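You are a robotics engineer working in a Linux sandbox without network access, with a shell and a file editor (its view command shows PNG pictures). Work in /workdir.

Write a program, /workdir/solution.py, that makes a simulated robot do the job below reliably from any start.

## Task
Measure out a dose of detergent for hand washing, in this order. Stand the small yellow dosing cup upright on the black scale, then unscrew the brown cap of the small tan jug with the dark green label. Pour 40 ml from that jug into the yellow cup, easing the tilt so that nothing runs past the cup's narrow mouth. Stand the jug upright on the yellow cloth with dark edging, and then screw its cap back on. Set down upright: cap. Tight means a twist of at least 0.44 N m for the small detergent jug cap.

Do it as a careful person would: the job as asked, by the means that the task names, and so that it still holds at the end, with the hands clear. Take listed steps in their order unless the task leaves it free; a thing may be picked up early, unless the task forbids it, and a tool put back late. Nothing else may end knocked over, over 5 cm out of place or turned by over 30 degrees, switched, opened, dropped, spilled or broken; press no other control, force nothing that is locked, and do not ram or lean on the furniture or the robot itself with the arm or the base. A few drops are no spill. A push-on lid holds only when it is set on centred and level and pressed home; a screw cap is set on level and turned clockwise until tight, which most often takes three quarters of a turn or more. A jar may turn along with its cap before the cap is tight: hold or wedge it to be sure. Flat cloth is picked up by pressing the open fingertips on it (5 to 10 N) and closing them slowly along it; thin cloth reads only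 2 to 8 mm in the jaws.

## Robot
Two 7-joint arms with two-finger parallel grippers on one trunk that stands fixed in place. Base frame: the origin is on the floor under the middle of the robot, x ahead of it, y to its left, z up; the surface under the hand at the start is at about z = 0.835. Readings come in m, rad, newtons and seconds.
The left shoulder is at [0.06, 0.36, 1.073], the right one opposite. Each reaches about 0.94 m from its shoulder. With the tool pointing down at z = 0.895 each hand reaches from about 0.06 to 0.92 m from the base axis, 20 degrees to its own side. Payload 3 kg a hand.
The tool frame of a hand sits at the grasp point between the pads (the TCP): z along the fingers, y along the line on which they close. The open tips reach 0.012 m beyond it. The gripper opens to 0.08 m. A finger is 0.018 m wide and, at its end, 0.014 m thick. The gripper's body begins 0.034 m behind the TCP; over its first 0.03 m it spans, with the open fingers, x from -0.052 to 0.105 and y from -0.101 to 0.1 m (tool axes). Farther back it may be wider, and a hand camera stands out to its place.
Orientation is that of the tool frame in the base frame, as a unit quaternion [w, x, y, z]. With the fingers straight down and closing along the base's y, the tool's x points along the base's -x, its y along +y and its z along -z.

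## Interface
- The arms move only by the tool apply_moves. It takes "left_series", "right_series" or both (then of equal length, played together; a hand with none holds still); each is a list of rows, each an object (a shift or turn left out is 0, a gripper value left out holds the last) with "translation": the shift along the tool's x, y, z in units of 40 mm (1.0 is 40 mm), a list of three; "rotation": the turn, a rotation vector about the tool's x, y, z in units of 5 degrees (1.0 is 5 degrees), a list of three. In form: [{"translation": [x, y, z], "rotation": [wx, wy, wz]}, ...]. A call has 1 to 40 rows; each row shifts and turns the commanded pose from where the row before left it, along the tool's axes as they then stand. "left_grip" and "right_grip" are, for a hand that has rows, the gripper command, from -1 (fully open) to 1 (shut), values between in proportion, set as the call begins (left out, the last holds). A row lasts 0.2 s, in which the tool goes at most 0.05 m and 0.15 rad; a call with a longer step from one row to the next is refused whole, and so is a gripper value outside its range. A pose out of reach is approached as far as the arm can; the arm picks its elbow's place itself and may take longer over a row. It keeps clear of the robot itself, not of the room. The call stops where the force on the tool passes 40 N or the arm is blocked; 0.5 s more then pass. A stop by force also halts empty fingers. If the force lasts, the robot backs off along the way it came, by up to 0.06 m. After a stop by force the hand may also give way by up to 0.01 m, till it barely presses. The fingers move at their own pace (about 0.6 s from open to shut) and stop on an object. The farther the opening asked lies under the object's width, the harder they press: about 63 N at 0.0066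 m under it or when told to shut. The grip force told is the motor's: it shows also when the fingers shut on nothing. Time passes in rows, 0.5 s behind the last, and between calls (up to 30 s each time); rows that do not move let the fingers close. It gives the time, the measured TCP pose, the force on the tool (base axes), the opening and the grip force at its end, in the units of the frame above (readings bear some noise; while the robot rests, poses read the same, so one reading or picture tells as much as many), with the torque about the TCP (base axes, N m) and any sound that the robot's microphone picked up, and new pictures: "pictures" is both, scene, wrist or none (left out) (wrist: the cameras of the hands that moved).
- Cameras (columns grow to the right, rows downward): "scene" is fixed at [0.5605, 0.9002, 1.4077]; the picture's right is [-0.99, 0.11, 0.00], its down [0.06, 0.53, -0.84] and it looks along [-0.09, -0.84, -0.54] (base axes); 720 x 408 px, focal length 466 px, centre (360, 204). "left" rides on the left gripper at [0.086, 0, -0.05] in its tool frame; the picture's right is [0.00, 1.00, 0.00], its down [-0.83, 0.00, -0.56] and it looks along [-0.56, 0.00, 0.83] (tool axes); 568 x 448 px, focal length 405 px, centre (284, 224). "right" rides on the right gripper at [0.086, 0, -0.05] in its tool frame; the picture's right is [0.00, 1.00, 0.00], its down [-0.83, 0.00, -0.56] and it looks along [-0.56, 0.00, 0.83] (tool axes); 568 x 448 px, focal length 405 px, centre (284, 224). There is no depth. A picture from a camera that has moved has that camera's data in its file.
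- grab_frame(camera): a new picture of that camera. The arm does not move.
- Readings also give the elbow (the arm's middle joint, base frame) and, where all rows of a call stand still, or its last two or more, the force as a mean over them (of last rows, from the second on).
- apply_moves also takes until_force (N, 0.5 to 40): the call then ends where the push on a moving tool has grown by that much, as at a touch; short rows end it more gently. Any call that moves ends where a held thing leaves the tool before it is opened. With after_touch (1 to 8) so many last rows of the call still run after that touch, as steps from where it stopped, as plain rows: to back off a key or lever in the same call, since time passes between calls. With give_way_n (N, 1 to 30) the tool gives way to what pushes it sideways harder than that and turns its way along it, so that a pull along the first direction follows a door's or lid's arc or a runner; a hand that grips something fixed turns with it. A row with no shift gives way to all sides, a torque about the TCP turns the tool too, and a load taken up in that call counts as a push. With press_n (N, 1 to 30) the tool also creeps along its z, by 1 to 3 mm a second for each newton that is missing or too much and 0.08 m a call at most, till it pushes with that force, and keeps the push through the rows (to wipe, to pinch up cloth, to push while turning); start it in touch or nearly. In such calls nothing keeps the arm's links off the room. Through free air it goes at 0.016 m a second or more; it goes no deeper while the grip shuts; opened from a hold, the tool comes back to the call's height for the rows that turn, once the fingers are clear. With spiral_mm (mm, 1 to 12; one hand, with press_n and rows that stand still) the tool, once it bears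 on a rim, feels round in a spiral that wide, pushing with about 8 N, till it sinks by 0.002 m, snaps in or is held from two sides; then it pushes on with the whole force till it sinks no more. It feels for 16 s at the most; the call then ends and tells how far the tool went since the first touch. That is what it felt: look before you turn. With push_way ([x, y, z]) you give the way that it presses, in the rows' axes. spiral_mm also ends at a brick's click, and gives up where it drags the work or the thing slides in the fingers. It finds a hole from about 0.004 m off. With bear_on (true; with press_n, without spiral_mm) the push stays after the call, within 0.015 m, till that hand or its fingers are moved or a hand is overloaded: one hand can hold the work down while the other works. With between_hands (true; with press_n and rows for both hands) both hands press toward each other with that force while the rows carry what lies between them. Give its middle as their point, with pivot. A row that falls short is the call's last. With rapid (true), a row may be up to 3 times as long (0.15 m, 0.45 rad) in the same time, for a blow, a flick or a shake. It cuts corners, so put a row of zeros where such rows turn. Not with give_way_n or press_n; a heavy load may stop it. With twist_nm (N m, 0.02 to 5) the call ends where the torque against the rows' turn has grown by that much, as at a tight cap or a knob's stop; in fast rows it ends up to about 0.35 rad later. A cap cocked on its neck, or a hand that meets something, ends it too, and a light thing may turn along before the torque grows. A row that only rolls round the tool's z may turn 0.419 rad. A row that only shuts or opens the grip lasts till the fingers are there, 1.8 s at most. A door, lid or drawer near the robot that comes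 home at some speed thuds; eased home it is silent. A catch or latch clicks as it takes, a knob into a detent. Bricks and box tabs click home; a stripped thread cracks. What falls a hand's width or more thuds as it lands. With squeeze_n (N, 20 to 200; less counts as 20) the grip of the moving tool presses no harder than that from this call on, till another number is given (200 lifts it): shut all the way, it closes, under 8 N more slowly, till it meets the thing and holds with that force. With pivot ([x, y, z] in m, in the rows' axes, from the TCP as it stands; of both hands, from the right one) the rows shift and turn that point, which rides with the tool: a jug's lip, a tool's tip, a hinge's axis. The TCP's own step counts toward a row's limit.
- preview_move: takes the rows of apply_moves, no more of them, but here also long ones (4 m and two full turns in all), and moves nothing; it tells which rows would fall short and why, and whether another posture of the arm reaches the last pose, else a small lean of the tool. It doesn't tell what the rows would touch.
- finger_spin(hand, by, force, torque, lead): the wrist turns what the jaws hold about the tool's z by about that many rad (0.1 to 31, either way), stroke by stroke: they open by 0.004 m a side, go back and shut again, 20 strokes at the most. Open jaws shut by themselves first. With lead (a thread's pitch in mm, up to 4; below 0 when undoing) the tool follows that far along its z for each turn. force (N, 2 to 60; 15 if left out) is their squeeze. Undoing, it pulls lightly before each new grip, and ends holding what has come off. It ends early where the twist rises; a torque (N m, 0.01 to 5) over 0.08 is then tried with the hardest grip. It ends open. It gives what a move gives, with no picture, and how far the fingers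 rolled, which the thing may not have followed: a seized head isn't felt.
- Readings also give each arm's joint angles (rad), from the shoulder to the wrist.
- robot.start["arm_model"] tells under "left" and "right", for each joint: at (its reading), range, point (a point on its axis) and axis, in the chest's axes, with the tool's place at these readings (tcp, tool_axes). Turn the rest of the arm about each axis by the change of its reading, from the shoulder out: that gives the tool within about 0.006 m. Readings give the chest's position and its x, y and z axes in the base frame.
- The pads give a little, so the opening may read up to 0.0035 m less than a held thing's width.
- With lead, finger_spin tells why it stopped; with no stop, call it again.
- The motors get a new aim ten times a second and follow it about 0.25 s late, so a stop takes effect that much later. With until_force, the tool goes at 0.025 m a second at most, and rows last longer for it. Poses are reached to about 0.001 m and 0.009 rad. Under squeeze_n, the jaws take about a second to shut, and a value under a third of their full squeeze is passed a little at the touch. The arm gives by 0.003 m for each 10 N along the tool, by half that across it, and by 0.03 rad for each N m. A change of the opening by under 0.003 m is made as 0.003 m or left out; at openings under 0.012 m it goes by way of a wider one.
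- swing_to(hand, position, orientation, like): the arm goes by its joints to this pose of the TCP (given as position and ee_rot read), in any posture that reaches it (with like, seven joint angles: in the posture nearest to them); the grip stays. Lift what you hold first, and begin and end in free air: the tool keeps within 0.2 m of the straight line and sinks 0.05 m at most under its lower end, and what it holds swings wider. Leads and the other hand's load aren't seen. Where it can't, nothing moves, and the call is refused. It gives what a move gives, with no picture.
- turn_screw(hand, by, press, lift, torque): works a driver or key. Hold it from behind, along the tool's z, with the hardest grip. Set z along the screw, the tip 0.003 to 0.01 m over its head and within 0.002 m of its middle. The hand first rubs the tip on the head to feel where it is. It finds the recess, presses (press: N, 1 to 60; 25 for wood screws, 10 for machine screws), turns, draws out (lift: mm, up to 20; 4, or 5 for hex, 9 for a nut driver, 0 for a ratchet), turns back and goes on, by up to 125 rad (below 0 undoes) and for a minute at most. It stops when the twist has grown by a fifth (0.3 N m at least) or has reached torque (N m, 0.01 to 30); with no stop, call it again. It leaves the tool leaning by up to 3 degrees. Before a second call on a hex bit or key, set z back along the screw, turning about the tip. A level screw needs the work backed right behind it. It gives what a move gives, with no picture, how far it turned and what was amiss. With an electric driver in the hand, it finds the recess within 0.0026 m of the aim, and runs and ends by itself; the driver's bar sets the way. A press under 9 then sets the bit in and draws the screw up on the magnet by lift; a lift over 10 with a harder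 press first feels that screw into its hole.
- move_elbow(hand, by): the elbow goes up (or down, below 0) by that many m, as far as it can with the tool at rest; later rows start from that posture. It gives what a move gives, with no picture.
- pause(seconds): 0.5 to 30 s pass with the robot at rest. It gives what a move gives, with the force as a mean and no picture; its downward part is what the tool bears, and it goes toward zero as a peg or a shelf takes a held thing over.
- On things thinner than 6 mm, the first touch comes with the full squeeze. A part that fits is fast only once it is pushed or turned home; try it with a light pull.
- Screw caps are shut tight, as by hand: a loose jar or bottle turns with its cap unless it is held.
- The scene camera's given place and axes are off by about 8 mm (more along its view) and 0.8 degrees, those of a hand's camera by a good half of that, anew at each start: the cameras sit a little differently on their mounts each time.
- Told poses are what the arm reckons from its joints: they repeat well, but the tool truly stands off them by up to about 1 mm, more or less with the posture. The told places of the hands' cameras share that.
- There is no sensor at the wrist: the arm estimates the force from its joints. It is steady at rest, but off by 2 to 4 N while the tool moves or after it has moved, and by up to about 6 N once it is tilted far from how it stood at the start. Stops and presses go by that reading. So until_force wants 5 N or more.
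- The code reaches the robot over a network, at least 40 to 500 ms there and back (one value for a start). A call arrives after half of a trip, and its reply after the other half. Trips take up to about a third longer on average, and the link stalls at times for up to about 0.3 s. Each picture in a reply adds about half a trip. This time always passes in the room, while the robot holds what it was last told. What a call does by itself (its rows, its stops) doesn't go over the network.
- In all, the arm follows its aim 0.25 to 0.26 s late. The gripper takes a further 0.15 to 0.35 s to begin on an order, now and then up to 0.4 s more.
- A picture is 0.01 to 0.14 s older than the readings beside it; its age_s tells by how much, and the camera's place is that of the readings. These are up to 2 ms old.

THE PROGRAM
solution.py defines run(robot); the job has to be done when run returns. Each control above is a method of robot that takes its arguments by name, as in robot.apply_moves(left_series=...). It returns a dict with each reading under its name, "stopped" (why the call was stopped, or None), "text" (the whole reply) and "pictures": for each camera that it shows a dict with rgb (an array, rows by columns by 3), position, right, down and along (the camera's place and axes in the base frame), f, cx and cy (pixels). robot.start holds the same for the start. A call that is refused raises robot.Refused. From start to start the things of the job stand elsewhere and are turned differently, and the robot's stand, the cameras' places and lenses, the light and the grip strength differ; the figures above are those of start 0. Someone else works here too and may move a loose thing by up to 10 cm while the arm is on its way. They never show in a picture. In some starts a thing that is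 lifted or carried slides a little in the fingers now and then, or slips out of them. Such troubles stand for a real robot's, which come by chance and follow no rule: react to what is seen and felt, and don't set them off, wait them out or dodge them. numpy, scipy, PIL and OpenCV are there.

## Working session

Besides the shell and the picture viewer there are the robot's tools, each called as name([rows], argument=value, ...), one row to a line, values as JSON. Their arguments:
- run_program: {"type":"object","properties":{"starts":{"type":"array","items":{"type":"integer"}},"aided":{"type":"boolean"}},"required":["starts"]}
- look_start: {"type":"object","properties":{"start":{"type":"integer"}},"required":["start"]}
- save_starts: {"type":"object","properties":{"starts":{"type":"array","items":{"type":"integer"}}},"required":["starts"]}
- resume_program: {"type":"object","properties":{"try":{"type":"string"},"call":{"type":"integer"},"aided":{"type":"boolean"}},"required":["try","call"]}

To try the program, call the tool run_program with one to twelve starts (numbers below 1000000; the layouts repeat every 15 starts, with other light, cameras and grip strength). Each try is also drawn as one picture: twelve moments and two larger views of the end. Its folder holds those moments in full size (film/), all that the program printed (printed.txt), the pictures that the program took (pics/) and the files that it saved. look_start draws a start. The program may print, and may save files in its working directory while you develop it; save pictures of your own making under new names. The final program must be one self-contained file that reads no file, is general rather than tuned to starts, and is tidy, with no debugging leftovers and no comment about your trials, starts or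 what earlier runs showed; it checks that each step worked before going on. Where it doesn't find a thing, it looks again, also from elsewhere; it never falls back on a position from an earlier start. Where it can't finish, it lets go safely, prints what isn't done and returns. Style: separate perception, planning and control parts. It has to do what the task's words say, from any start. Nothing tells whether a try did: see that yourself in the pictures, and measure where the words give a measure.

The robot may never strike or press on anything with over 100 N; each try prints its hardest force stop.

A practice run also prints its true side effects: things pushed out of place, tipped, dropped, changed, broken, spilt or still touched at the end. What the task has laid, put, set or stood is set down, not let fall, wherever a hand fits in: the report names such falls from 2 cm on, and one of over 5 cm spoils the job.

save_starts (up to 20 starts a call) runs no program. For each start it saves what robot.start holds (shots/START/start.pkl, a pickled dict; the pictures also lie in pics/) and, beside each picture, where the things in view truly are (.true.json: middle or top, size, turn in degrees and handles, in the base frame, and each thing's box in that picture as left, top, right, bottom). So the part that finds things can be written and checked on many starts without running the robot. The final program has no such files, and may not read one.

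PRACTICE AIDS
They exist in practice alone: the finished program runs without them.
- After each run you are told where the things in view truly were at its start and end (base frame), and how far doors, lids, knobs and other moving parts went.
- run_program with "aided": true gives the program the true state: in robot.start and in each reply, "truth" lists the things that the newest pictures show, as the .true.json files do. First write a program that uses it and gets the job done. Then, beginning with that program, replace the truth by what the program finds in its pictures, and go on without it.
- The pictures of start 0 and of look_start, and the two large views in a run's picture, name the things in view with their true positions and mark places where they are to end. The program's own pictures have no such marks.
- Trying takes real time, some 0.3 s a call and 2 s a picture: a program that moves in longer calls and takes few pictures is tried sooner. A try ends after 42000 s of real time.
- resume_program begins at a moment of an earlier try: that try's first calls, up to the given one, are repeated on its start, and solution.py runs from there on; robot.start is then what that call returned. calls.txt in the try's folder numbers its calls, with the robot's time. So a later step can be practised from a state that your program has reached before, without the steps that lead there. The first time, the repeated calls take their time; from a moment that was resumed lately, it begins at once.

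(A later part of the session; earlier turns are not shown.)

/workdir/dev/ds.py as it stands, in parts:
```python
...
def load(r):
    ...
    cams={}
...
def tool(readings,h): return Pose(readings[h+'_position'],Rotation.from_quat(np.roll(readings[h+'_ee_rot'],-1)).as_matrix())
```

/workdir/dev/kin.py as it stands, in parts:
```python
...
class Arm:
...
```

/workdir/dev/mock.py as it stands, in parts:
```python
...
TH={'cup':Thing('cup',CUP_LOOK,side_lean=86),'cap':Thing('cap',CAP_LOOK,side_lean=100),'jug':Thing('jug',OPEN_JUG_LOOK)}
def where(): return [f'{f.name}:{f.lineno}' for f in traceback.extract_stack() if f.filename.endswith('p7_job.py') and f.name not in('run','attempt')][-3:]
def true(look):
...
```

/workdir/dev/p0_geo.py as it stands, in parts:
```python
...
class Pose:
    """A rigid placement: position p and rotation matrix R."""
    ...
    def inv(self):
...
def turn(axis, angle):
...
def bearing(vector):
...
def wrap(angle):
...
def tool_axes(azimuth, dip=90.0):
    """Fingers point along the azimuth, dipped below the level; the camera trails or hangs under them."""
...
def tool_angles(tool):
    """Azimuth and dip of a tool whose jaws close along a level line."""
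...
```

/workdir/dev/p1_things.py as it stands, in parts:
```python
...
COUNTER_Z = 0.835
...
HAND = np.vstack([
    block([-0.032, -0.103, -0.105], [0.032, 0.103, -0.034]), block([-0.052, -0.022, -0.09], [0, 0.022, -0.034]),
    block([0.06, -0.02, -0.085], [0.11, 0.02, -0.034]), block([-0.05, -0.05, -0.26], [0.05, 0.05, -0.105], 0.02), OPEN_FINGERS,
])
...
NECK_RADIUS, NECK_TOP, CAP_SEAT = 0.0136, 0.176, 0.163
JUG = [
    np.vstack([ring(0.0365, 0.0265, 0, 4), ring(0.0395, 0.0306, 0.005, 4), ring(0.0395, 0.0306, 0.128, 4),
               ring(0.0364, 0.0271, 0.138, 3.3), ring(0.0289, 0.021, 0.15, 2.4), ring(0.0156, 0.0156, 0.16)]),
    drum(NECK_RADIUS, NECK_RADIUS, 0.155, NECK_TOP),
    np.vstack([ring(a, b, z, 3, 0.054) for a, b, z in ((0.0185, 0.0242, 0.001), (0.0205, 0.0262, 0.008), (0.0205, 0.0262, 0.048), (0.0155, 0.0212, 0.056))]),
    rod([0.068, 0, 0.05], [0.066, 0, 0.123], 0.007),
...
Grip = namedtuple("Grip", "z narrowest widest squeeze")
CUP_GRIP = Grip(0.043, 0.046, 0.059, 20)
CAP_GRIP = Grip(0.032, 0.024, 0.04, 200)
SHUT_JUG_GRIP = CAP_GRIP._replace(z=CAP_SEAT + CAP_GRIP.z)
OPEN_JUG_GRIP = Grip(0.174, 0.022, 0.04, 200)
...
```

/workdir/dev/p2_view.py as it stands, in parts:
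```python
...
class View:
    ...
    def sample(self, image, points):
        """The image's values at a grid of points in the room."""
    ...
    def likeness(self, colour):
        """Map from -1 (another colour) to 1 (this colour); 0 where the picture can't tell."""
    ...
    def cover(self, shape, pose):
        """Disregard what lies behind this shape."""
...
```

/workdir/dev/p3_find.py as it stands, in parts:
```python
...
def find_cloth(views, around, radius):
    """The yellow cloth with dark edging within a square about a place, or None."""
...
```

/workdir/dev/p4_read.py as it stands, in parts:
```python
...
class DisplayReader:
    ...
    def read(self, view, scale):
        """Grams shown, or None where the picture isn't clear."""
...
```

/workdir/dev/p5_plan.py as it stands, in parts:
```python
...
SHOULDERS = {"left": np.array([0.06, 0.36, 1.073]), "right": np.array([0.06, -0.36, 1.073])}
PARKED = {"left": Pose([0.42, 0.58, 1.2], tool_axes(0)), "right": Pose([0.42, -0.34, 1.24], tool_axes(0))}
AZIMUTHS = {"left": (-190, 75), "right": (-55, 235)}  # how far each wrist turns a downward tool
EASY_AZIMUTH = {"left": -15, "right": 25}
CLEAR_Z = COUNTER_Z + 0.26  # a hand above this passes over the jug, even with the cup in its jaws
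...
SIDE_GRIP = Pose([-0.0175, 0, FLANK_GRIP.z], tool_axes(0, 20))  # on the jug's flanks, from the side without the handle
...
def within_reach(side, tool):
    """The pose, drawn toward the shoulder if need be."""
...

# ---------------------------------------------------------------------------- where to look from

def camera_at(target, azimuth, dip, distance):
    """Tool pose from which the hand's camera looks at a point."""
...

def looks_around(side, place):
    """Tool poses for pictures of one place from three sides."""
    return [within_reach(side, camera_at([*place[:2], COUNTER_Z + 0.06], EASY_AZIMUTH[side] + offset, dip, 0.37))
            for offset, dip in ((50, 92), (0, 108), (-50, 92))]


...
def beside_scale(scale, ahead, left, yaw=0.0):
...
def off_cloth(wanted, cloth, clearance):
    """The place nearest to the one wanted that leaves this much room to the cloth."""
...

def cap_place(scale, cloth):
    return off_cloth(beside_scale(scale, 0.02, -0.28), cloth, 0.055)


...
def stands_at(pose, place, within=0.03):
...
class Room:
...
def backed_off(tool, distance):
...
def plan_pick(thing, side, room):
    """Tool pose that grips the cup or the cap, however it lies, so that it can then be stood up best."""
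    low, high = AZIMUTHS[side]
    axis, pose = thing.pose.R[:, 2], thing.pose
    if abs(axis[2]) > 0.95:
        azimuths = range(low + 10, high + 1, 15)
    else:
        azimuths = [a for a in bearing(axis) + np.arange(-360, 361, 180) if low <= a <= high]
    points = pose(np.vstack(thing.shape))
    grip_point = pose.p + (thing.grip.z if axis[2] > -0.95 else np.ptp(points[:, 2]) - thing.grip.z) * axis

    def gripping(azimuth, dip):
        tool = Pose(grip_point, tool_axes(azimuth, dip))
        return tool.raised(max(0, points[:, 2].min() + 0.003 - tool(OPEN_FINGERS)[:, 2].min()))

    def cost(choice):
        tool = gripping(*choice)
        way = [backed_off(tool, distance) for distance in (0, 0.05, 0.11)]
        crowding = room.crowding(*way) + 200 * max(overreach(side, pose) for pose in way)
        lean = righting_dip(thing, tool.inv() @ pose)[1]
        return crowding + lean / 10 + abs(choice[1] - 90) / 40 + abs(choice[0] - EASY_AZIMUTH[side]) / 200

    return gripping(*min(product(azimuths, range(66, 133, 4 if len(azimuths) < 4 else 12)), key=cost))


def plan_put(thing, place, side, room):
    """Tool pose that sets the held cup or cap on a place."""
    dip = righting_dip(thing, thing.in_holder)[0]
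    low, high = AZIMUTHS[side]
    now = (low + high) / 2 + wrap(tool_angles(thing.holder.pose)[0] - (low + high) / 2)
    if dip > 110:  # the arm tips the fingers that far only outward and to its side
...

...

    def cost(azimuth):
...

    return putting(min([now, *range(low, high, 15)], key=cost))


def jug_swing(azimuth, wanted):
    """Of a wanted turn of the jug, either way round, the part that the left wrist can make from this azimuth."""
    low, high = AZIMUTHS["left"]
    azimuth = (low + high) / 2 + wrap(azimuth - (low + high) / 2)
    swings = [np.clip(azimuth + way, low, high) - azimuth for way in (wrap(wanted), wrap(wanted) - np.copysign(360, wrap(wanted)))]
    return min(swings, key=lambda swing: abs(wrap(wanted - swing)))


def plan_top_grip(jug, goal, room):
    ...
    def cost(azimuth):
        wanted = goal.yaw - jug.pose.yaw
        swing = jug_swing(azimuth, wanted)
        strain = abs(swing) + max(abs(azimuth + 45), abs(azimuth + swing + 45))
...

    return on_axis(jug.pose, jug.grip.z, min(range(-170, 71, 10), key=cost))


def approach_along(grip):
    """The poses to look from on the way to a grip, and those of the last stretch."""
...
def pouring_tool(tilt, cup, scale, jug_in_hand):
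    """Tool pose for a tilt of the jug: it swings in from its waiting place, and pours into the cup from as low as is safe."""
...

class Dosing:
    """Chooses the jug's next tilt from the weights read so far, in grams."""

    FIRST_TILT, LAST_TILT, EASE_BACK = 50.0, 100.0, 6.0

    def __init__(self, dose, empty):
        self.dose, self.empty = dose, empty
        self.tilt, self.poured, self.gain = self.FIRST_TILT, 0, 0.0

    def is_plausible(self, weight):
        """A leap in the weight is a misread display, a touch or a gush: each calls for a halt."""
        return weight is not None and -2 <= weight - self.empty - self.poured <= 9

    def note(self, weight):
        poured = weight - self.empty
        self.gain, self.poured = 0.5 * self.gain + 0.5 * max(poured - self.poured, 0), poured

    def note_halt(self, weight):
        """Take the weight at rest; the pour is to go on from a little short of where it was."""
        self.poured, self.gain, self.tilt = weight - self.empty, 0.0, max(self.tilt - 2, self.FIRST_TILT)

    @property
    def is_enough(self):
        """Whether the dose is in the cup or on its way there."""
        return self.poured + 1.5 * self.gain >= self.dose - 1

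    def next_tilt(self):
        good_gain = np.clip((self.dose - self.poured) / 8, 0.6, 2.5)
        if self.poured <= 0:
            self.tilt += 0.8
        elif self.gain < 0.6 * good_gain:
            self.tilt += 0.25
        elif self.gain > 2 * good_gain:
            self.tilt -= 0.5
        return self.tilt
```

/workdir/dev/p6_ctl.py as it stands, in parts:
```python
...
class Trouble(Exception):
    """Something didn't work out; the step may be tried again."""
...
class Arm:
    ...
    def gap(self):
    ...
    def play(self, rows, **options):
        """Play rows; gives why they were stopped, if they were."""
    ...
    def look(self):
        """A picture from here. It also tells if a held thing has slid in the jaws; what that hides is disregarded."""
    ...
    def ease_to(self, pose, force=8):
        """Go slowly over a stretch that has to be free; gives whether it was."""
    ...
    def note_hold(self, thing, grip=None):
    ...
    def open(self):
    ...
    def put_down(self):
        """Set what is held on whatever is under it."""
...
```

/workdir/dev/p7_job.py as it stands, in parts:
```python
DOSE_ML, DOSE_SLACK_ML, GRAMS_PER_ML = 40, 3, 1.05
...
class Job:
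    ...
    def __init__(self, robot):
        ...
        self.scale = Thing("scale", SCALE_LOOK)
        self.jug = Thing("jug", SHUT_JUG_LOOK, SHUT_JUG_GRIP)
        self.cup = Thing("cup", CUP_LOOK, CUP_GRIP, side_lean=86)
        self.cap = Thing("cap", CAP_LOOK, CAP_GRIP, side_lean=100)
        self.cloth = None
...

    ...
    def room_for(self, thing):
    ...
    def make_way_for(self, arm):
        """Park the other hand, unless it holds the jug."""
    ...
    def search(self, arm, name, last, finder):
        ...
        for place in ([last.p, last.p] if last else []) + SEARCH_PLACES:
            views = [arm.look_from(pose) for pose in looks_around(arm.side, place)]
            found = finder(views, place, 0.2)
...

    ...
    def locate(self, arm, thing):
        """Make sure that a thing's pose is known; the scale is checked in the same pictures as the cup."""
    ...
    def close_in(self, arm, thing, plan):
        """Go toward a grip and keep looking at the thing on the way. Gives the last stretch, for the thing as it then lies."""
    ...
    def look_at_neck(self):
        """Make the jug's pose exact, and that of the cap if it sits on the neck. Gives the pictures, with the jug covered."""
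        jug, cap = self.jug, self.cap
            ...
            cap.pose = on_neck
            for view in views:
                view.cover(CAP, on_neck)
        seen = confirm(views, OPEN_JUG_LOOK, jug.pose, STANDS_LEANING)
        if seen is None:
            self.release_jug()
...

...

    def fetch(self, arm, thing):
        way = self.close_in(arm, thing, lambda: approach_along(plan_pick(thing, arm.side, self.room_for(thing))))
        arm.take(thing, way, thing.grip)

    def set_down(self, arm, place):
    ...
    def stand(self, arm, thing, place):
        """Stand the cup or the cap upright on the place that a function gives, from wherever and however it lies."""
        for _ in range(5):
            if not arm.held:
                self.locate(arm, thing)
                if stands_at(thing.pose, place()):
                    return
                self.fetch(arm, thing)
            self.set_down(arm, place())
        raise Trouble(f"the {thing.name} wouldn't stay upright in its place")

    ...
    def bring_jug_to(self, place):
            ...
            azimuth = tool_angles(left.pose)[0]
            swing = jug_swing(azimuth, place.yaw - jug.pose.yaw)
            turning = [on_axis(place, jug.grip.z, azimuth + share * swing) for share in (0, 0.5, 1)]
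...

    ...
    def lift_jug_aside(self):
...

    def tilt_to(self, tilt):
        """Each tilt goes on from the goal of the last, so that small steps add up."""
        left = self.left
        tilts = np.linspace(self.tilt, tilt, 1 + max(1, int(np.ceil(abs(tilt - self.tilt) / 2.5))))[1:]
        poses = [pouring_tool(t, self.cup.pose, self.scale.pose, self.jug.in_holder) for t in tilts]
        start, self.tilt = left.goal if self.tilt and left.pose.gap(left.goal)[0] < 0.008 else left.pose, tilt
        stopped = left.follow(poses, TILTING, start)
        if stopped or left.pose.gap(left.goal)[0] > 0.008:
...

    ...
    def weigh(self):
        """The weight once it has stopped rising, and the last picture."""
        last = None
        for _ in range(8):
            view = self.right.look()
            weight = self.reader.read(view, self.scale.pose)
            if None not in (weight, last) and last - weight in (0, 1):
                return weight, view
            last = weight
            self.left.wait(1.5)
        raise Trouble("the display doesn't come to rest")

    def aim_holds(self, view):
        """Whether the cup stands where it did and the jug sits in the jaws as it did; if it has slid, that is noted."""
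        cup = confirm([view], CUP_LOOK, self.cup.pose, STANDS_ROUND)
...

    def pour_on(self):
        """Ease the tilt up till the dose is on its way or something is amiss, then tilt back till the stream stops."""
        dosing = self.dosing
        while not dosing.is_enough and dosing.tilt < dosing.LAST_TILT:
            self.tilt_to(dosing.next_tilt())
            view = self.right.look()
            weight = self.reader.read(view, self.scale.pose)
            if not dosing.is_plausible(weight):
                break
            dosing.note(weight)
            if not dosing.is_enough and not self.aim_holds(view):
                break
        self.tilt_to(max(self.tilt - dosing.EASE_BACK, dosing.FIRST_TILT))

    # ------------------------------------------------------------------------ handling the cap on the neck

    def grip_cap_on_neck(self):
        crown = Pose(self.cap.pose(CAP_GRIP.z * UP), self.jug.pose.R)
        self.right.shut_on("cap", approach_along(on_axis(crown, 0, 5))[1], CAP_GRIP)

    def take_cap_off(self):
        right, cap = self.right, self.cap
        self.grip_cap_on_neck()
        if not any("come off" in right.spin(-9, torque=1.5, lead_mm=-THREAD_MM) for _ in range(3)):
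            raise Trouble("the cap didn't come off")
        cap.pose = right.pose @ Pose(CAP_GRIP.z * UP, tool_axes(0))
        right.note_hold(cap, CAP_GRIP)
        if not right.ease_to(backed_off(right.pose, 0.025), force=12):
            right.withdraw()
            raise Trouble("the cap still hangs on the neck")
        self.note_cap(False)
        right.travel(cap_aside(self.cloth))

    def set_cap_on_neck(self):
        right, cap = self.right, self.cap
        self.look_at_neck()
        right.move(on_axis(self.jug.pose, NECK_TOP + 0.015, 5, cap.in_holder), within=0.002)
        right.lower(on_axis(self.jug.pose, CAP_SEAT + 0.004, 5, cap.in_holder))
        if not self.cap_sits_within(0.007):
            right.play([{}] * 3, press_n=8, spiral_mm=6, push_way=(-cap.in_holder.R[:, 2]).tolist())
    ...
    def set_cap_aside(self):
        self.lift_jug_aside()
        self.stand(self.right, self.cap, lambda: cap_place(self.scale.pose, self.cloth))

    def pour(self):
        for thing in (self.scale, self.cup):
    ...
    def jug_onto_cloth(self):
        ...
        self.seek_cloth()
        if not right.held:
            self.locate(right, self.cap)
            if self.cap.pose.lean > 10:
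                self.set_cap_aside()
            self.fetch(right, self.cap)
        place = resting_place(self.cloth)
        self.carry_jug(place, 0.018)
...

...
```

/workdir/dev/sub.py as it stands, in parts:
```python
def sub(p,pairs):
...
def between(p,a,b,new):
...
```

View /workdir/view/a.png

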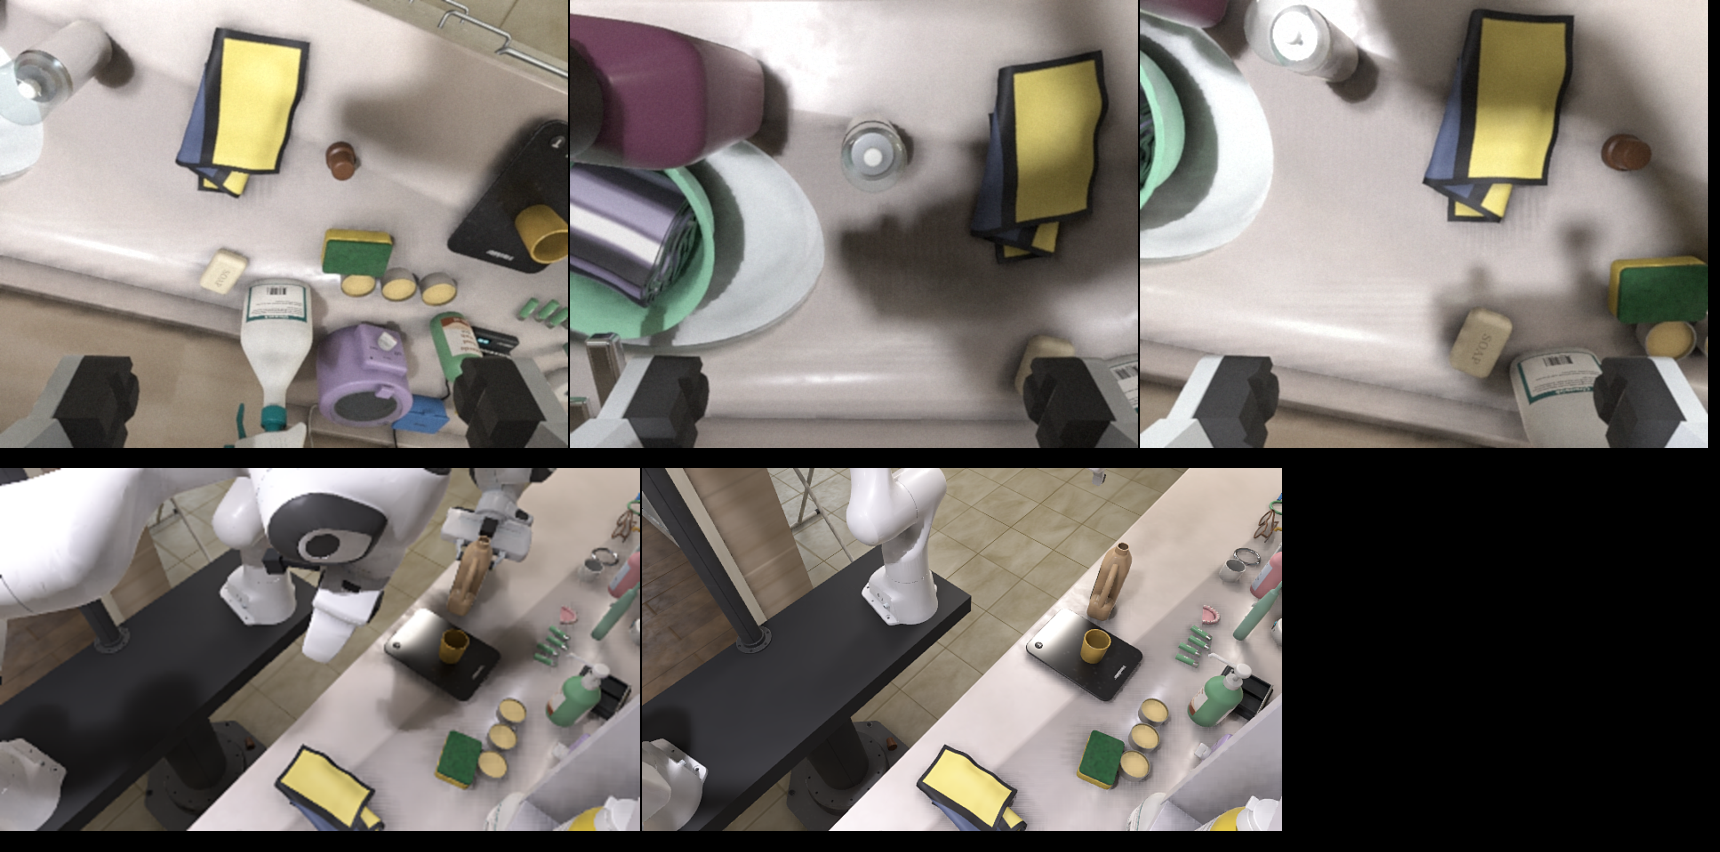

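```bash
cd /workdir/dev; cat > t10.py <<'E'
exec(open('/workdir/dev/ds.py').read())
for r in sys.argv[1:]:
    L,view=load(r); C={n:x for n,name,a,x in L['calls']}; out=[]; R0=None
    for i,w,tl,t,sc in L['reads']:
        n=L['views'][i]['call']; prev=[C[k] for k in range(n-1,n-4,-1) if 'left_position' in C[k]][0]
        P=tool(prev,'left'); up=(P@SIDE_GRIP.inv()).lean
        out.append((t,tl,up,w))
    k=[j for j,o in enumerate(out) if o[3] and o[3]>17][0]-3; d=out[k][2]-out[k][1]
    print(r,'dt',np.round(np.median(np.diff([o[0] for o in out[k:]])),2),' '.join('%.2f/%.2f:%s'%(o[1],o[2]-d,o[3]) for o in out[k:]))
E
python3 t10.py 022_start27 022_start23 022_start20 022_start21 022_start22
```

```text
022_start27 dt 1.1 68.40/68.40:16 69.20/69.17:16 70.00/70.12:17 70.25/70.27:18 70.50/70.27:19 70.75/70.97:18 71.00/70.93:20 71.25/70.93:21 71.50/71.62:21 71.75/71.85:22 72.00/71.91:23 72.25/71.91:25 72.50/72.62:25 72.75/72.79:27 73.00/72.96:29 73.00/72.96:31 73.00/72.96:32 73.25/72.96:33 73.50/73.65:34 73.75/73.84:36 73.75/73.84:38 73.75/73.84:38 74.00/74.04:39 74.25/74.04:40 74.50/74.72:41 74.75/74.75:43 74.75/74.75:43 75.00/74.75:43 75.25/75.46:44 75.50/75.60:47 75.50/75.63:49 75.50/75.63:49 75.50/75.63:49 75.75/75.80:50 75.75/75.80:52 75.75/75.80:52 75.75/75.80:52 76.00/75.80:52 76.25/76.52:53 76.25/76.42:58 70.25/70.34:60 70.25/70.34:60 0.00/5.02:61 0.00/5.14:61
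022_start23 dt 0.9 67.60/67.60:16 68.40/68.14:17 68.65/68.55:17 68.90/68.89:18 69.15/68.91:20 69.40/69.28:19 69.65/69.79:20 69.90/69.69:22 70.15/70.06:23 70.40/70.06:24 70.65/70.47:25 70.90/70.84:27 70.90/70.84:28 71.15/70.84:30 71.15/70.84:31 71.40/71.18:32 71.65/71.64:33 71.90/71.71:36 71.90/71.71:37 71.90/71.71:37 72.15/72.12:37 72.40/72.12:37 72.65/72.49:37 72.90/72.87:37 73.15/72.90:37 73.40/73.17:37 73.65/73.68:38 73.90/73.63:42 73.90/73.63:44 73.90/73.54:47 73.90/73.63:49 73.40/73.29:50 73.40/73.29:52 72.90/72.96:53 72.40/72.32:55 66.40/66.45:58 66.40/66.45:58 0.00/0.08:59 0.00/0.24:59
022_start20 dt 0.9 77.20/77.20:16 78.00/78.25:17 78.25/78.40:17 78.50/78.58:18 78.75/78.97:19 79.00/79.15:19 79.25/79.44:20 79.50/79.57:22 79.75/79.91:23 80.00/79.91:24 80.25/80.12:25 80.50/80.52:26 80.75/80.72:29 80.75/80.72:30 80.75/80.72:30 81.00/81.01:31 81.25/81.29:34 81.25/81.29:35 81.50/81.56:36 81.75/81.84:39 81.75/81.84:41 81.75/81.84:41 82.00/81.99:41 82.25/82.33:43 82.25/82.33:45 82.25/82.33:45 82.50/82.59:45 82.75/82.83:48 82.75/82.75:53 76.75/76.93:57 76.75/76.93:57 0.00/0.31:58 0.00/0.40:58
022_start21 dt 1.4 71.60/71.60:16 72.40/72.46:16 73.20/73.08:17 73.45/73.64:18 73.70/73.79:19 73.95/74.04:21 74.20/74.26:22 74.45/74.36:24 74.45/74.36:27 74.45/74.36:28 74.45/74.36:28 74.70/74.65:28 74.95/75.32:29 75.20/75.32:32 75.20/75.32:35 75.20/75.32:37 75.20/75.32:37 75.45/75.32:37 75.70/75.50:37 75.95/76.31:40 75.95/76.31:43 75.95/76.27:46 75.95/76.27:48 75.95/76.27:50 75.45/75.60:52 74.95/75.16:53 74.45/74.70:55 68.45/68.73:55 68.45/68.79:55 72.70/72.95:55 72.95/72.92:56 72.95/72.92:56 73.20/73.21:56 73.45/73.34:56 73.70/73.52:56 73.95/74.30:56 74.20/74.30:56 74.45/74.45:56 74.70/74.72:56 74.95/75.15:57 68.95/69.28:57 68.95/69.28:57 0.00/0.17:58 0.00/0.29:58
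022_start22 dt 1.3 71.05/71.05:17 71.30/71.32:17 71.55/71.56:17 71.80/71.86:18 72.05/72.09:18 72.30/72.81:19 72.55/72.77:19 72.80/72.83:20 73.05/73.11:21 73.30/73.25:22 73.55/73.53:23 73.80/73.90:24 74.05/74.10:25 74.30/74.34:27 74.55/74.63:28 74.80/74.78:30 74.80/74.78:31 75.05/75.01:32 75.30/75.25:34 75.30/75.44:37 75.30/75.44:37 75.55/75.44:37 75.80/75.83:38 76.05/75.98:42 76.05/75.98:42 76.30/76.40:44 76.30/76.40:46 76.30/76.40:46 76.55/76.55:46 76.80/76.79:50 76.30/76.41:55 70.30/70.46:57 70.30/70.56:58 70.30/70.56:58 0.00/0.25:58 0.00/0.37:58
```

```bash
cd /workdir/dev; python3 v1.py 022_start21 95 96 97 107 108 109 >/dev/null; cat sub.py; sed -n 1,200p kin.py | head -40
```

```text
def sub(p,pairs):
    p='/workdir/dev/'+p; s=open(p).read()
    for a,b in pairs:
        assert a in s,(p,a)
        s=s.replace(a,b)
    open(p,'w').write(s)
def between(p,a,b,new):
    p='/workdir/dev/'+p; s=open(p).read(); i=s.index(a); j=s.index(b,i) if b else len(s)
    open(p,'w').write(s[:i]+new+s[j:])
import pickle,numpy as np
from lib0 import *
st=pickle.load(open('/workdir/shots/0/start.pkl','rb'))
CH=np.array([0,0,1.073])
def rod(a,t):
    K=np.array([[0,-a[2],a[1]],[a[2],0,-a[0]],[-a[1],a[0],0]]); return np.eye(3)+np.sin(t)*K+(1-np.cos(t))*K@K
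class Arm:
    def __init__(s,h):
        m=st['arm_model'][h]; s.at=np.array(m['at']); s.rg=np.array(m['range']); s.pt=np.array(m['point'])+CH; s.ax=np.array([unit(a) for a in m['axis']]); s.tcp=np.array(m['tcp'])+CH
        s.R=Rot.from_matrix(np.array(m['tool_axes']).T).as_matrix()
    def fk(s,q):
        R=np.eye(3);t=np.zeros(3);P=[];A=[]
        for i in range(7):
            P.append(R@s.pt[i]+t);A.append(R@s.ax[i])
            r=rod(s.ax[i],q[i]-s.at[i]); t=t+R@(s.pt[i]-r@s.pt[i]); R=R@r
        return R@s.tcp+t,R@s.R,np.array(P),np.array(A)
    def ik(s,p,R,q,it=60,pref=None,k=0.0):
        q=q.copy()
        for i in range(it):
            x,X,P,A=s.fk(q)
            e=np.r_[p-x,0.3*Rot.from_matrix(R@X.T).as_rotvec()]
            J=np.vstack([np.cross(A,x-P).T,0.3*A.T])
            Ji=J.T@np.linalg.inv(J@J.T+1e-4*np.eye(6))
            dq=Ji@e
            if pref is not None and i<it-4: dq+=k*(np.eye(7)-Ji@J)@(pref-q)
            elif np.linalg.norm(e)<1e-4: break
            q=np.clip(q+dq*min(1,0.3/np.abs(dq).max()),s.rg[:,0],s.rg[:,1])
        return q,np.linalg.norm(e)
    def margin(s,q): return min((q-s.rg[:,0]).min(),(s.rg[:,1]-q).min())
    def family(s,p,R,n=60,seed=0):
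        rng=np.random.default_rng(seed);out=[]
        for i in range(n):
            q0=rng.uniform(s.rg[:,0],s.rg[:,1]);q0[0]*=0.5;q0[2]*=0.5
            q,e=s.ik(p,R,q0)
            if e<1e-3: out.append(q)
        return out
```

View /workdir/view/a.png

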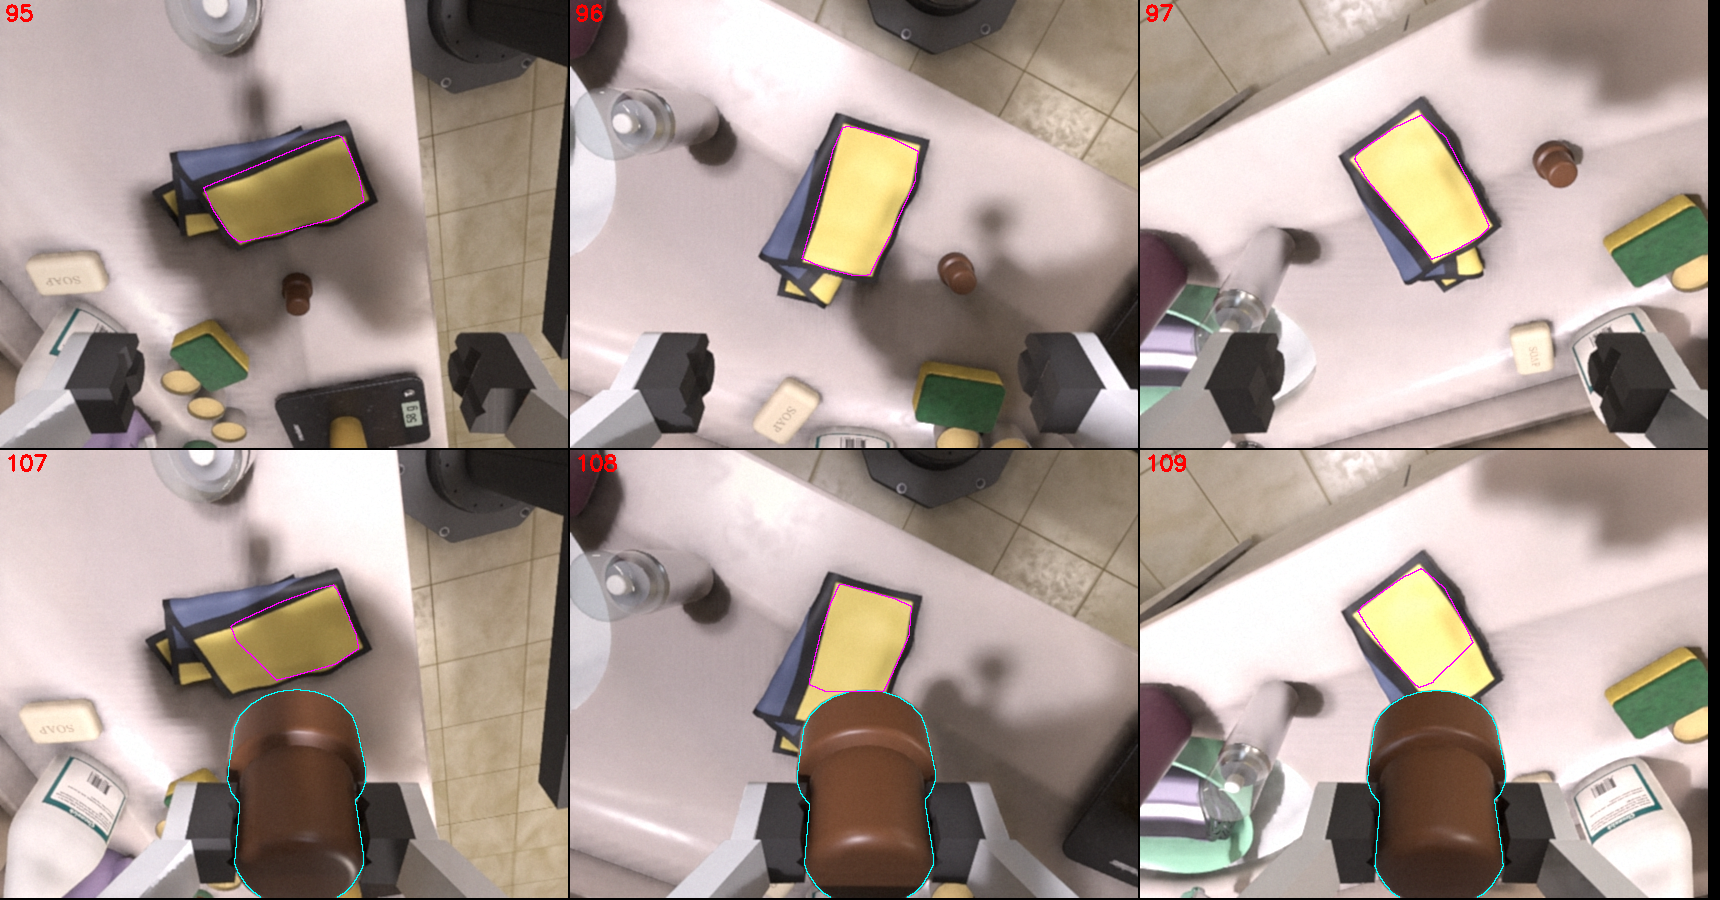

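```bash
cd /workdir/dev; python3 - <<'E'
exec(open('/workdir/dev/ds.py').read())
rows={'left':[],'right':[]}
for r in sorted(glob.glob('/workdir/runs/02[12]_*')):
    L=pickle.load(open(r+'/log.pkl','rb'))
    for n,name,a,x in L['calls']:
        for h in rows:
            if h+'_series' in a and h+'_position' in x:
                P=tool(x,h); az,dip=tool_angles(P)
                if abs(P.R[2,1])<0.1 and 60<dip<135:
                    rel=(az-bearing(P.p-SHOULDERS[h]))*(1 if h=='left' else -1); q=np.degrees(x[h+'_joint angles'][6]); rows[h].append((q,wrap(q-rel),dip))
for h,A in rows.items():
    A=np.array(A); print(h,'q7 range',A[:,0].min().round(),A[:,0].max().round())
    for lo,hi in((-220,-120),(-120,-40),(-40,40),(40,80),(80,130)):
        m=(A[:,0]>lo)&(A[:,0]<hi)
        if m.any(): print('  ',lo,hi,m.sum(),np.percentile(A[m,1],[0,50,100]).round())
import kin; print(np.degrees(kin.Arm('left').rg).round(),np.degrees(kin.Arm('right').rg[6]).round())
E
```

```text
left q7 range -168.0 88.0
   -220 -120 11 [-16. -11.  -2.]
   -120 -40 109 [-30.  -1.  41.]
   -40 40 141 [-24.  -2.  37.]
   40 80 14 [-22. -12.  29.]
   80 130 1 [2. 2. 2.]
right q7 range -200.0 118.0
   -220 -120 8 [ 8. 15. 16.]
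   -120 -40 31 [-16.   0.   7.]
   -40 40 295 [-8.  3. 29.]
   40 80 101 [-6.  3. 14.]
   80 130 41 [-3.  3. 21.]
[[-164.  164.]
 [ -99.   99.]
 [-164.  164.]
 [   6.  174.]
 [-164.  164.]
 [ -33.  179.]
 [-209.  119.]] [-209.  119.]
```

```bash
cd /workdir/dev; python3 - <<'E'
from sub import *
sub('p1_things.py',[("CAP_GRIP = Grip(0.032, 0.024, 0.04, 200)\nSHUT_JUG_GRIP = CAP_GRIP._replace(z=CAP_SEAT + CAP_GRIP.z)",
 "CAP_GRIP = Grip(0.032, 0.024, 0.04, 20)\nSHUT_JUG_GRIP = Grip(CAP_SEAT + CAP_GRIP.z, 0.024, 0.04, 200)")])
sub('p5_plan.py',[
('''AZIMUTHS = {"left": (-190, 75), "right": (-55, 235)}  # how far each wrist turns a downward tool
''',''),
('''# ---------------------------------------------------------------------------- where to look from
''','''def azimuth_range(side, place):
    """How far the wrist turns a downward tool at a place."""
    return bearing(place.p - SHOULDERS[side]) + np.array({"left": (-180, 85), "right": (-85, 180)}[side])


def unwrapped(azimuth, low, high):
    return (low + high) / 2 + wrap(azimuth - (low + high) / 2)


# ---------------------------------------------------------------------------- where to look from
'''),
('''def looks_around(side, place):
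    """Tool poses for pictures of one place from three sides."""
    return [within_reach(side, camera_at([*place[:2], COUNTER_Z + 0.06], EASY_AZIMUTH[side] + offset, dip, 0.37))
            for offset, dip in ((50, 92), (0, 108), (-50, 92))]
''','''def looks_around(side, place, over_load):
    """Tool poses for pictures of one place from three sides; over a load in the jaws, the camera aims farther ahead."""
    poses = [camera_at([*place[:2], COUNTER_Z + 0.06], EASY_AZIMUTH[side] + offset, dip, 0.37) for offset, dip in ((50, 92), (0, 108), (-50, 92))]
    return [within_reach(side, pose @ Pose(R=turn([0, 1, 0], -12 * over_load))) for pose in poses]
'''),
('''def cap_place(scale, cloth):
    return off_cloth(beside_scale(scale, 0.02, -0.28), cloth, 0.055)''','''def cap_place(scale, cloth):
    """Where the cap waits: in both hands' reach, and well back from the counter's edge."""
    return off_cloth(beside_scale(scale, 0.05, -0.29), cloth, 0.055)'''),
('''    """Tool pose that grips the cup or the cap, however it lies, so that it can then be stood up best."""
    low, high = AZIMUTHS[side]
    axis, pose = thing.pose.R[:, 2], thing.pose
    if abs(axis[2]) > 0.95:
        azimuths = range(low + 10, high + 1, 15)
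    else:
        azimuths = [a for a in bearing(axis) + np.arange(-360, 361, 180) if low <= a <= high]
''','''    """Tool pose that grips the cup or the cap, however it lies, so that it can then be stood up best; and its cost."""
    axis, pose = thing.pose.R[:, 2], thing.pose
    low, high = azimuth_range(side, pose)
    azimuths = EASY_AZIMUTH[side] + np.arange(-270, 271, 15) if abs(axis[2]) > 0.95 else bearing(axis) + np.arange(-360, 361, 180)
    azimuths = azimuths[(low <= azimuths) & (azimuths <= high)]
'''),
('''    return gripping(*min(product(azimuths, range(66, 133, 4 if len(azimuths) < 4 else 12)), key=cost))''',
'''    best = min(product(azimuths, range(66, 133, 4 if len(azimuths) < 4 else 12)), key=cost)
    return gripping(*best), cost(best)'''),
('''    low, high = AZIMUTHS[side]
    now = (low + high) / 2 + wrap(tool_angles(thing.holder.pose)[0] - (low + high) / 2)
''','''    low, high = azimuth_range(side, place)
    now = unwrapped(tool_angles(thing.holder.pose)[0], low, high)
'''),
("*range(low, high, 15)]","*np.arange(low, high, 15)]"),
('''def jug_swing(azimuth, wanted):
    """Of a wanted turn of the jug, either way round, the part that the left wrist can make from this azimuth."""
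    low, high = AZIMUTHS["left"]
    azimuth = (low + high) / 2 + wrap(azimuth - (low + high) / 2)
    swings = [np.clip(azimuth + way, low, high) - azimuth for way in (wrap(wanted), wrap(wanted) - np.copysign(360, wrap(wanted)))]
''','''def jug_swing(azimuth, jug, goal):
    """Of the jug's turn to a goal, either way round, the part that the left wrist can make from this azimuth."""
    wanted, azimuth = wrap(goal.yaw - jug.yaw), unwrapped(azimuth, *azimuth_range("left", jug))
    swings = [np.clip(azimuth + way, *azimuth_range("left", goal)) - azimuth for way in (wanted, wanted - np.copysign(360, wanted))]
'''),
("swing = jug_swing(azimuth, wanted)","swing = jug_swing(azimuth, jug.pose, goal)"),
("min(range(-170, 71, 10), key=cost))",'min(np.arange(*azimuth_range("left", jug.pose), 10), key=cost))'),
])
between('p5_plan.py','class Dosing:',None,'''class Dosing:
    """Chooses the jug's next tilt from the weights read so far, in grams: first for a thin stream, at last for short dips."""

    FIRST_TILT, LAST_TILT, EASE_BACK = 50.0, 100.0, 5.0
    BY_DIPS = 6  # grams

    def __init__(self, dose, empty):
        self.dose, self.empty = dose, empty
        self.tilt, self.poured, self.gain = self.FIRST_TILT, 0, 0.0

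    def is_plausible(self, weight):
        """A leap in the weight is a misread display, a touch or a gush: each calls for a halt."""
        return weight is not None and -2 <= weight - self.empty - self.poured <= 9

    def note(self, weight):
        poured = weight - self.empty
        self.gain, self.poured = 0.5 * self.gain + 0.5 * max(poured - self.poured, 0), poured

    def note_rest(self, weight):
        self.poured, self.gain = weight - self.empty, 0.0

    def fall_back(self):
        """The pour is to go on from a little short of where it was."""
        self.tilt = max(self.tilt - 2, self.FIRST_TILT)

    @property
    def is_enough(self):
        return self.poured >= self.dose - 1

    @property
    def is_near(self):
        """Whether all but the last of the dose is in the cup or on its way there."""
        return self.poured + 1.5 * self.gain >= self.dose - self.BY_DIPS

    def next_tilt(self):
        good_gain = np.clip((self.dose - self.poured) / 8, 0.6, 2.5)
        if self.poured <= 0:
            self.tilt += 0.8
        elif self.gain < 0.6 * good_gain:
            self.tilt += 0.25
        elif self.gain > 2 * good_gain:
            self.tilt -= 0.5
        return self.tilt

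    def note_dip(self, weight):
        gain = weight - self.empty - self.poured
        self.tilt += 0.5 if gain < 1 else 0.2 if gain < 2 else 0
        self.note_rest(weight)
''')
sub('p7_job.py',[
("looks_around(arm.side, place)]","looks_around(arm.side, place, bool(arm.held))]"),
('''        for view in views:
            view.cover(JUG, seen)
''','''        for view in views:
            view.cover(JUG, seen)
            view.cover([HAND], self.left.pose)
'''),
("Gives the pictures, with the jug covered.","Gives the pictures, jug and hand covered."),
('''    def fetch(self, arm, thing):
        way = self.close_in(arm, thing, lambda: approach_along(plan_pick(thing, arm.side, self.room_for(thing))))
''','''    def hand_for(self, thing, usual):
        """The usual hand, unless the other gets at the thing much better. If it holds the jug, it sets that down."""
        room = self.room_for(thing)
        arm = min((self.left, self.right), key=lambda arm: plan_pick(thing, arm.side, room)[1] + 4 * (arm is not usual))
        if arm.held:
            arm.put_down()
            self.jug.located = False
        return arm

    def fetch(self, arm, thing):
        self.make_way_for(arm)
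        way = self.close_in(arm, thing, lambda: approach_along(plan_pick(thing, arm.side, self.room_for(thing))[0]))
'''),
('''        for _ in range(5):
            if not arm.held:
                self.locate(arm, thing)
                if stands_at(thing.pose, place()):
                    return
                self.fetch(arm, thing)
            self.set_down(arm, place())
''','''        for _ in range(5):
            if not thing.holder:
                self.locate(arm, thing)
                if stands_at(thing.pose, place()):
                    return
                self.fetch(self.hand_for(thing, arm) if thing is self.cap else arm, thing)
            self.set_down(thing.holder, place())
'''),
("jug_swing(azimuth, place.yaw - jug.pose.yaw)","jug_swing(azimuth, jug.pose, place)"),
('''    def tilt_to(self, tilt):
        """Each tilt goes on from the goal of the last, so that small steps add up."""
        left = self.left
        tilts = np.linspace(self.tilt, tilt, 1 + max(1, int(np.ceil(abs(tilt - self.tilt) / 2.5))))[1:]
        poses = [pouring_tool(t, self.cup.pose, self.scale.pose, self.jug.in_holder) for t in tilts]
        start, self.tilt = left.goal if self.tilt and left.pose.gap(left.goal)[0] < 0.008 else left.pose, tilt
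''','''    def tilt_to(self, *tilts):
        """Go through tilts. They go on from the goal of the last call, so that small steps add up."""
        left = self.left
        poses = [pouring_tool(tilt, self.cup.pose, self.scale.pose, self.jug.in_holder) for a, b in zip((self.tilt, *tilts), tilts)
                 for tilt in np.linspace(a, b, 1 + max(1, int(np.ceil(abs(b - a) / 2.6))))[1:]]
        start, self.tilt = left.goal if self.tilt and left.pose.gap(left.goal)[0] < 0.008 else left.pose, tilts[-1]
'''),
('''CAP_GRIP)

    def take_cap_off''','''SHUT_JUG_GRIP)

    def take_cap_off'''),
('''        right.note_hold(cap, CAP_GRIP)
        if not right.ease_to(backed_off(right.pose, 0.025), force=12):
''','''        right.note_hold(cap, CAP_GRIP)
        right.play([{}], right_grip=1, squeeze_n=CAP_GRIP.squeeze)
        if not right.ease_to(backed_off(right.pose, 0.025), force=12):
'''),
('''        self.lift_jug_aside()
        self.stand(self.right, self.cap, lambda: cap_place(self.scale.pose, self.cloth))
''','''        self.lift_jug_aside()
        self.stand(self.right, self.cap, lambda: cap_place(self.scale.pose, self.cloth))
        self.lift_jug_aside()
'''),
('''        for _ in range(8):
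            weight, view = self.weigh()
            self.dosing = self.dosing or Dosing(DOSE_ML * GRAMS_PER_ML, weight)
            self.dosing.note_halt(weight)
            if self.dosing.is_enough:
                break
            self.aim_holds(view)
            self.pour_on()
        self.tilt_to(0)
        self.dosing.note_halt(self.weigh()[0])
''','''        self.pour_stream()
        self.top_up()
        self.tilt_to(0)
        self.dosing.note_rest(self.weigh()[0])
'''),
('''        if not right.held:
            self.locate(right, self.cap)
            if self.cap.pose.lean > 10:
                self.set_cap_aside()
            self.fetch(right, self.cap)
''','''        if not right.held:
            self.set_cap_aside()
            self.fetch(right, self.cap)
'''),
])
between('p7_job.py','    def pour_on(self):','    # ------------------------------------------------------------------------ handling the cap on the neck','''    def pour_on(self):
        """Ease the tilt up till the dose is near or something is amiss, then tilt back till the stream stops."""
        dosing = self.dosing
        while not dosing.is_near and dosing.tilt < dosing.LAST_TILT:
            self.tilt_to(dosing.next_tilt())
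            view = self.right.look()
            weight = self.reader.read(view, self.scale.pose)
            if not dosing.is_plausible(weight):
                break
            dosing.note(weight)
            if not dosing.is_near and not self.aim_holds(view):
                break
        self.tilt_to(max(self.tilt - dosing.EASE_BACK, dosing.FIRST_TILT))

    def pour_stream(self):
        """Pour all but the last of the dose."""
        weight, view = self.weigh()
        dosing = self.dosing = self.dosing or Dosing(DOSE_ML * GRAMS_PER_ML, weight)
        for _ in range(8):
            dosing.note_rest(weight)
            if dosing.is_near:
                return
            dosing.fall_back()
            self.aim_holds(view)
            self.pour_on()
            weight, view = self.weigh()
        raise Trouble("the pour keeps being halted")

    def top_up(self):
        """Add the rest by dips that end by themselves, and weigh after each."""
        dosing = self.dosing
        while not dosing.is_enough and dosing.tilt < dosing.LAST_TILT:
            self.tilt_to(*[dosing.tilt] * 4, dosing.tilt - dosing.EASE_BACK)
            weight, view = self.weigh()
            dosing.note_dip(weight)
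            if not dosing.is_enough and not self.aim_holds(view):
                dosing.fall_back()

''')
E
python3 - <<'E'
exec(open('/workdir/dev/ds.py').read())
T=Pose(R=tool_axes(0,100))@Pose(R=turn([0,1,0],-12)); print(tool_angles(T))
for r,a,b in(('022_start20',(96,97,98),(101,102)),('022_start21',(95,96,97),(100,101)),('022_start22',(87,88,89),(92,93)),('022_start23',(85,86,87),(90,91))):
    L,view=load(r); c=find_cloth([view(i) for i in a],(0.55,0.02),0.2); out=[]
    vs=[view(i) for i in b]
    for i,v in zip(b,vs):
        e=[e for e in L['events'] if e[1]=='OPEN_JUG_LOOK' and i in e[2]][0]; v.cover(JUG,Pose(*e[4])); v.cover([HAND],Pose(*e[4])@SIDE_GRIP)
    for d in ((0,0),(.02,0),(-.02,0),(0,.02),(0,-.02),(.05,0),(-.05,0),(0,.05),(0,-.05)):
        lk=np.array([v.sample(v.likeness('cloth'),c.points[None]+[*d,0]) for v in vs]); out.append((int((lk>0).sum()),int((lk<0).sum())))
    print(r,out)
E
```

```text
(np.float64(0.0), np.float64(88.0))
022_start20 [(159, 23), (112, 94), (148, 66), (59, 0), (155, 178), (88, 259), (128, 151), (0, 0), (148, 397)]
022_start21 [(64, 80), (94, 135), (51, 88), (18, 17), (66, 209), (111, 315), (37, 116), (0, 3), (60, 403)]
022_start22 [(101, 17), (116, 102), (93, 15), (31, 0), (98, 119), (103, 288), (78, 27), (0, 1), (93, 298)]
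022_start23 [(128, 17), (95, 86), (123, 46), (48, 0), (131, 131), (76, 250), (102, 107), (0, 0), (128, 311)]
```

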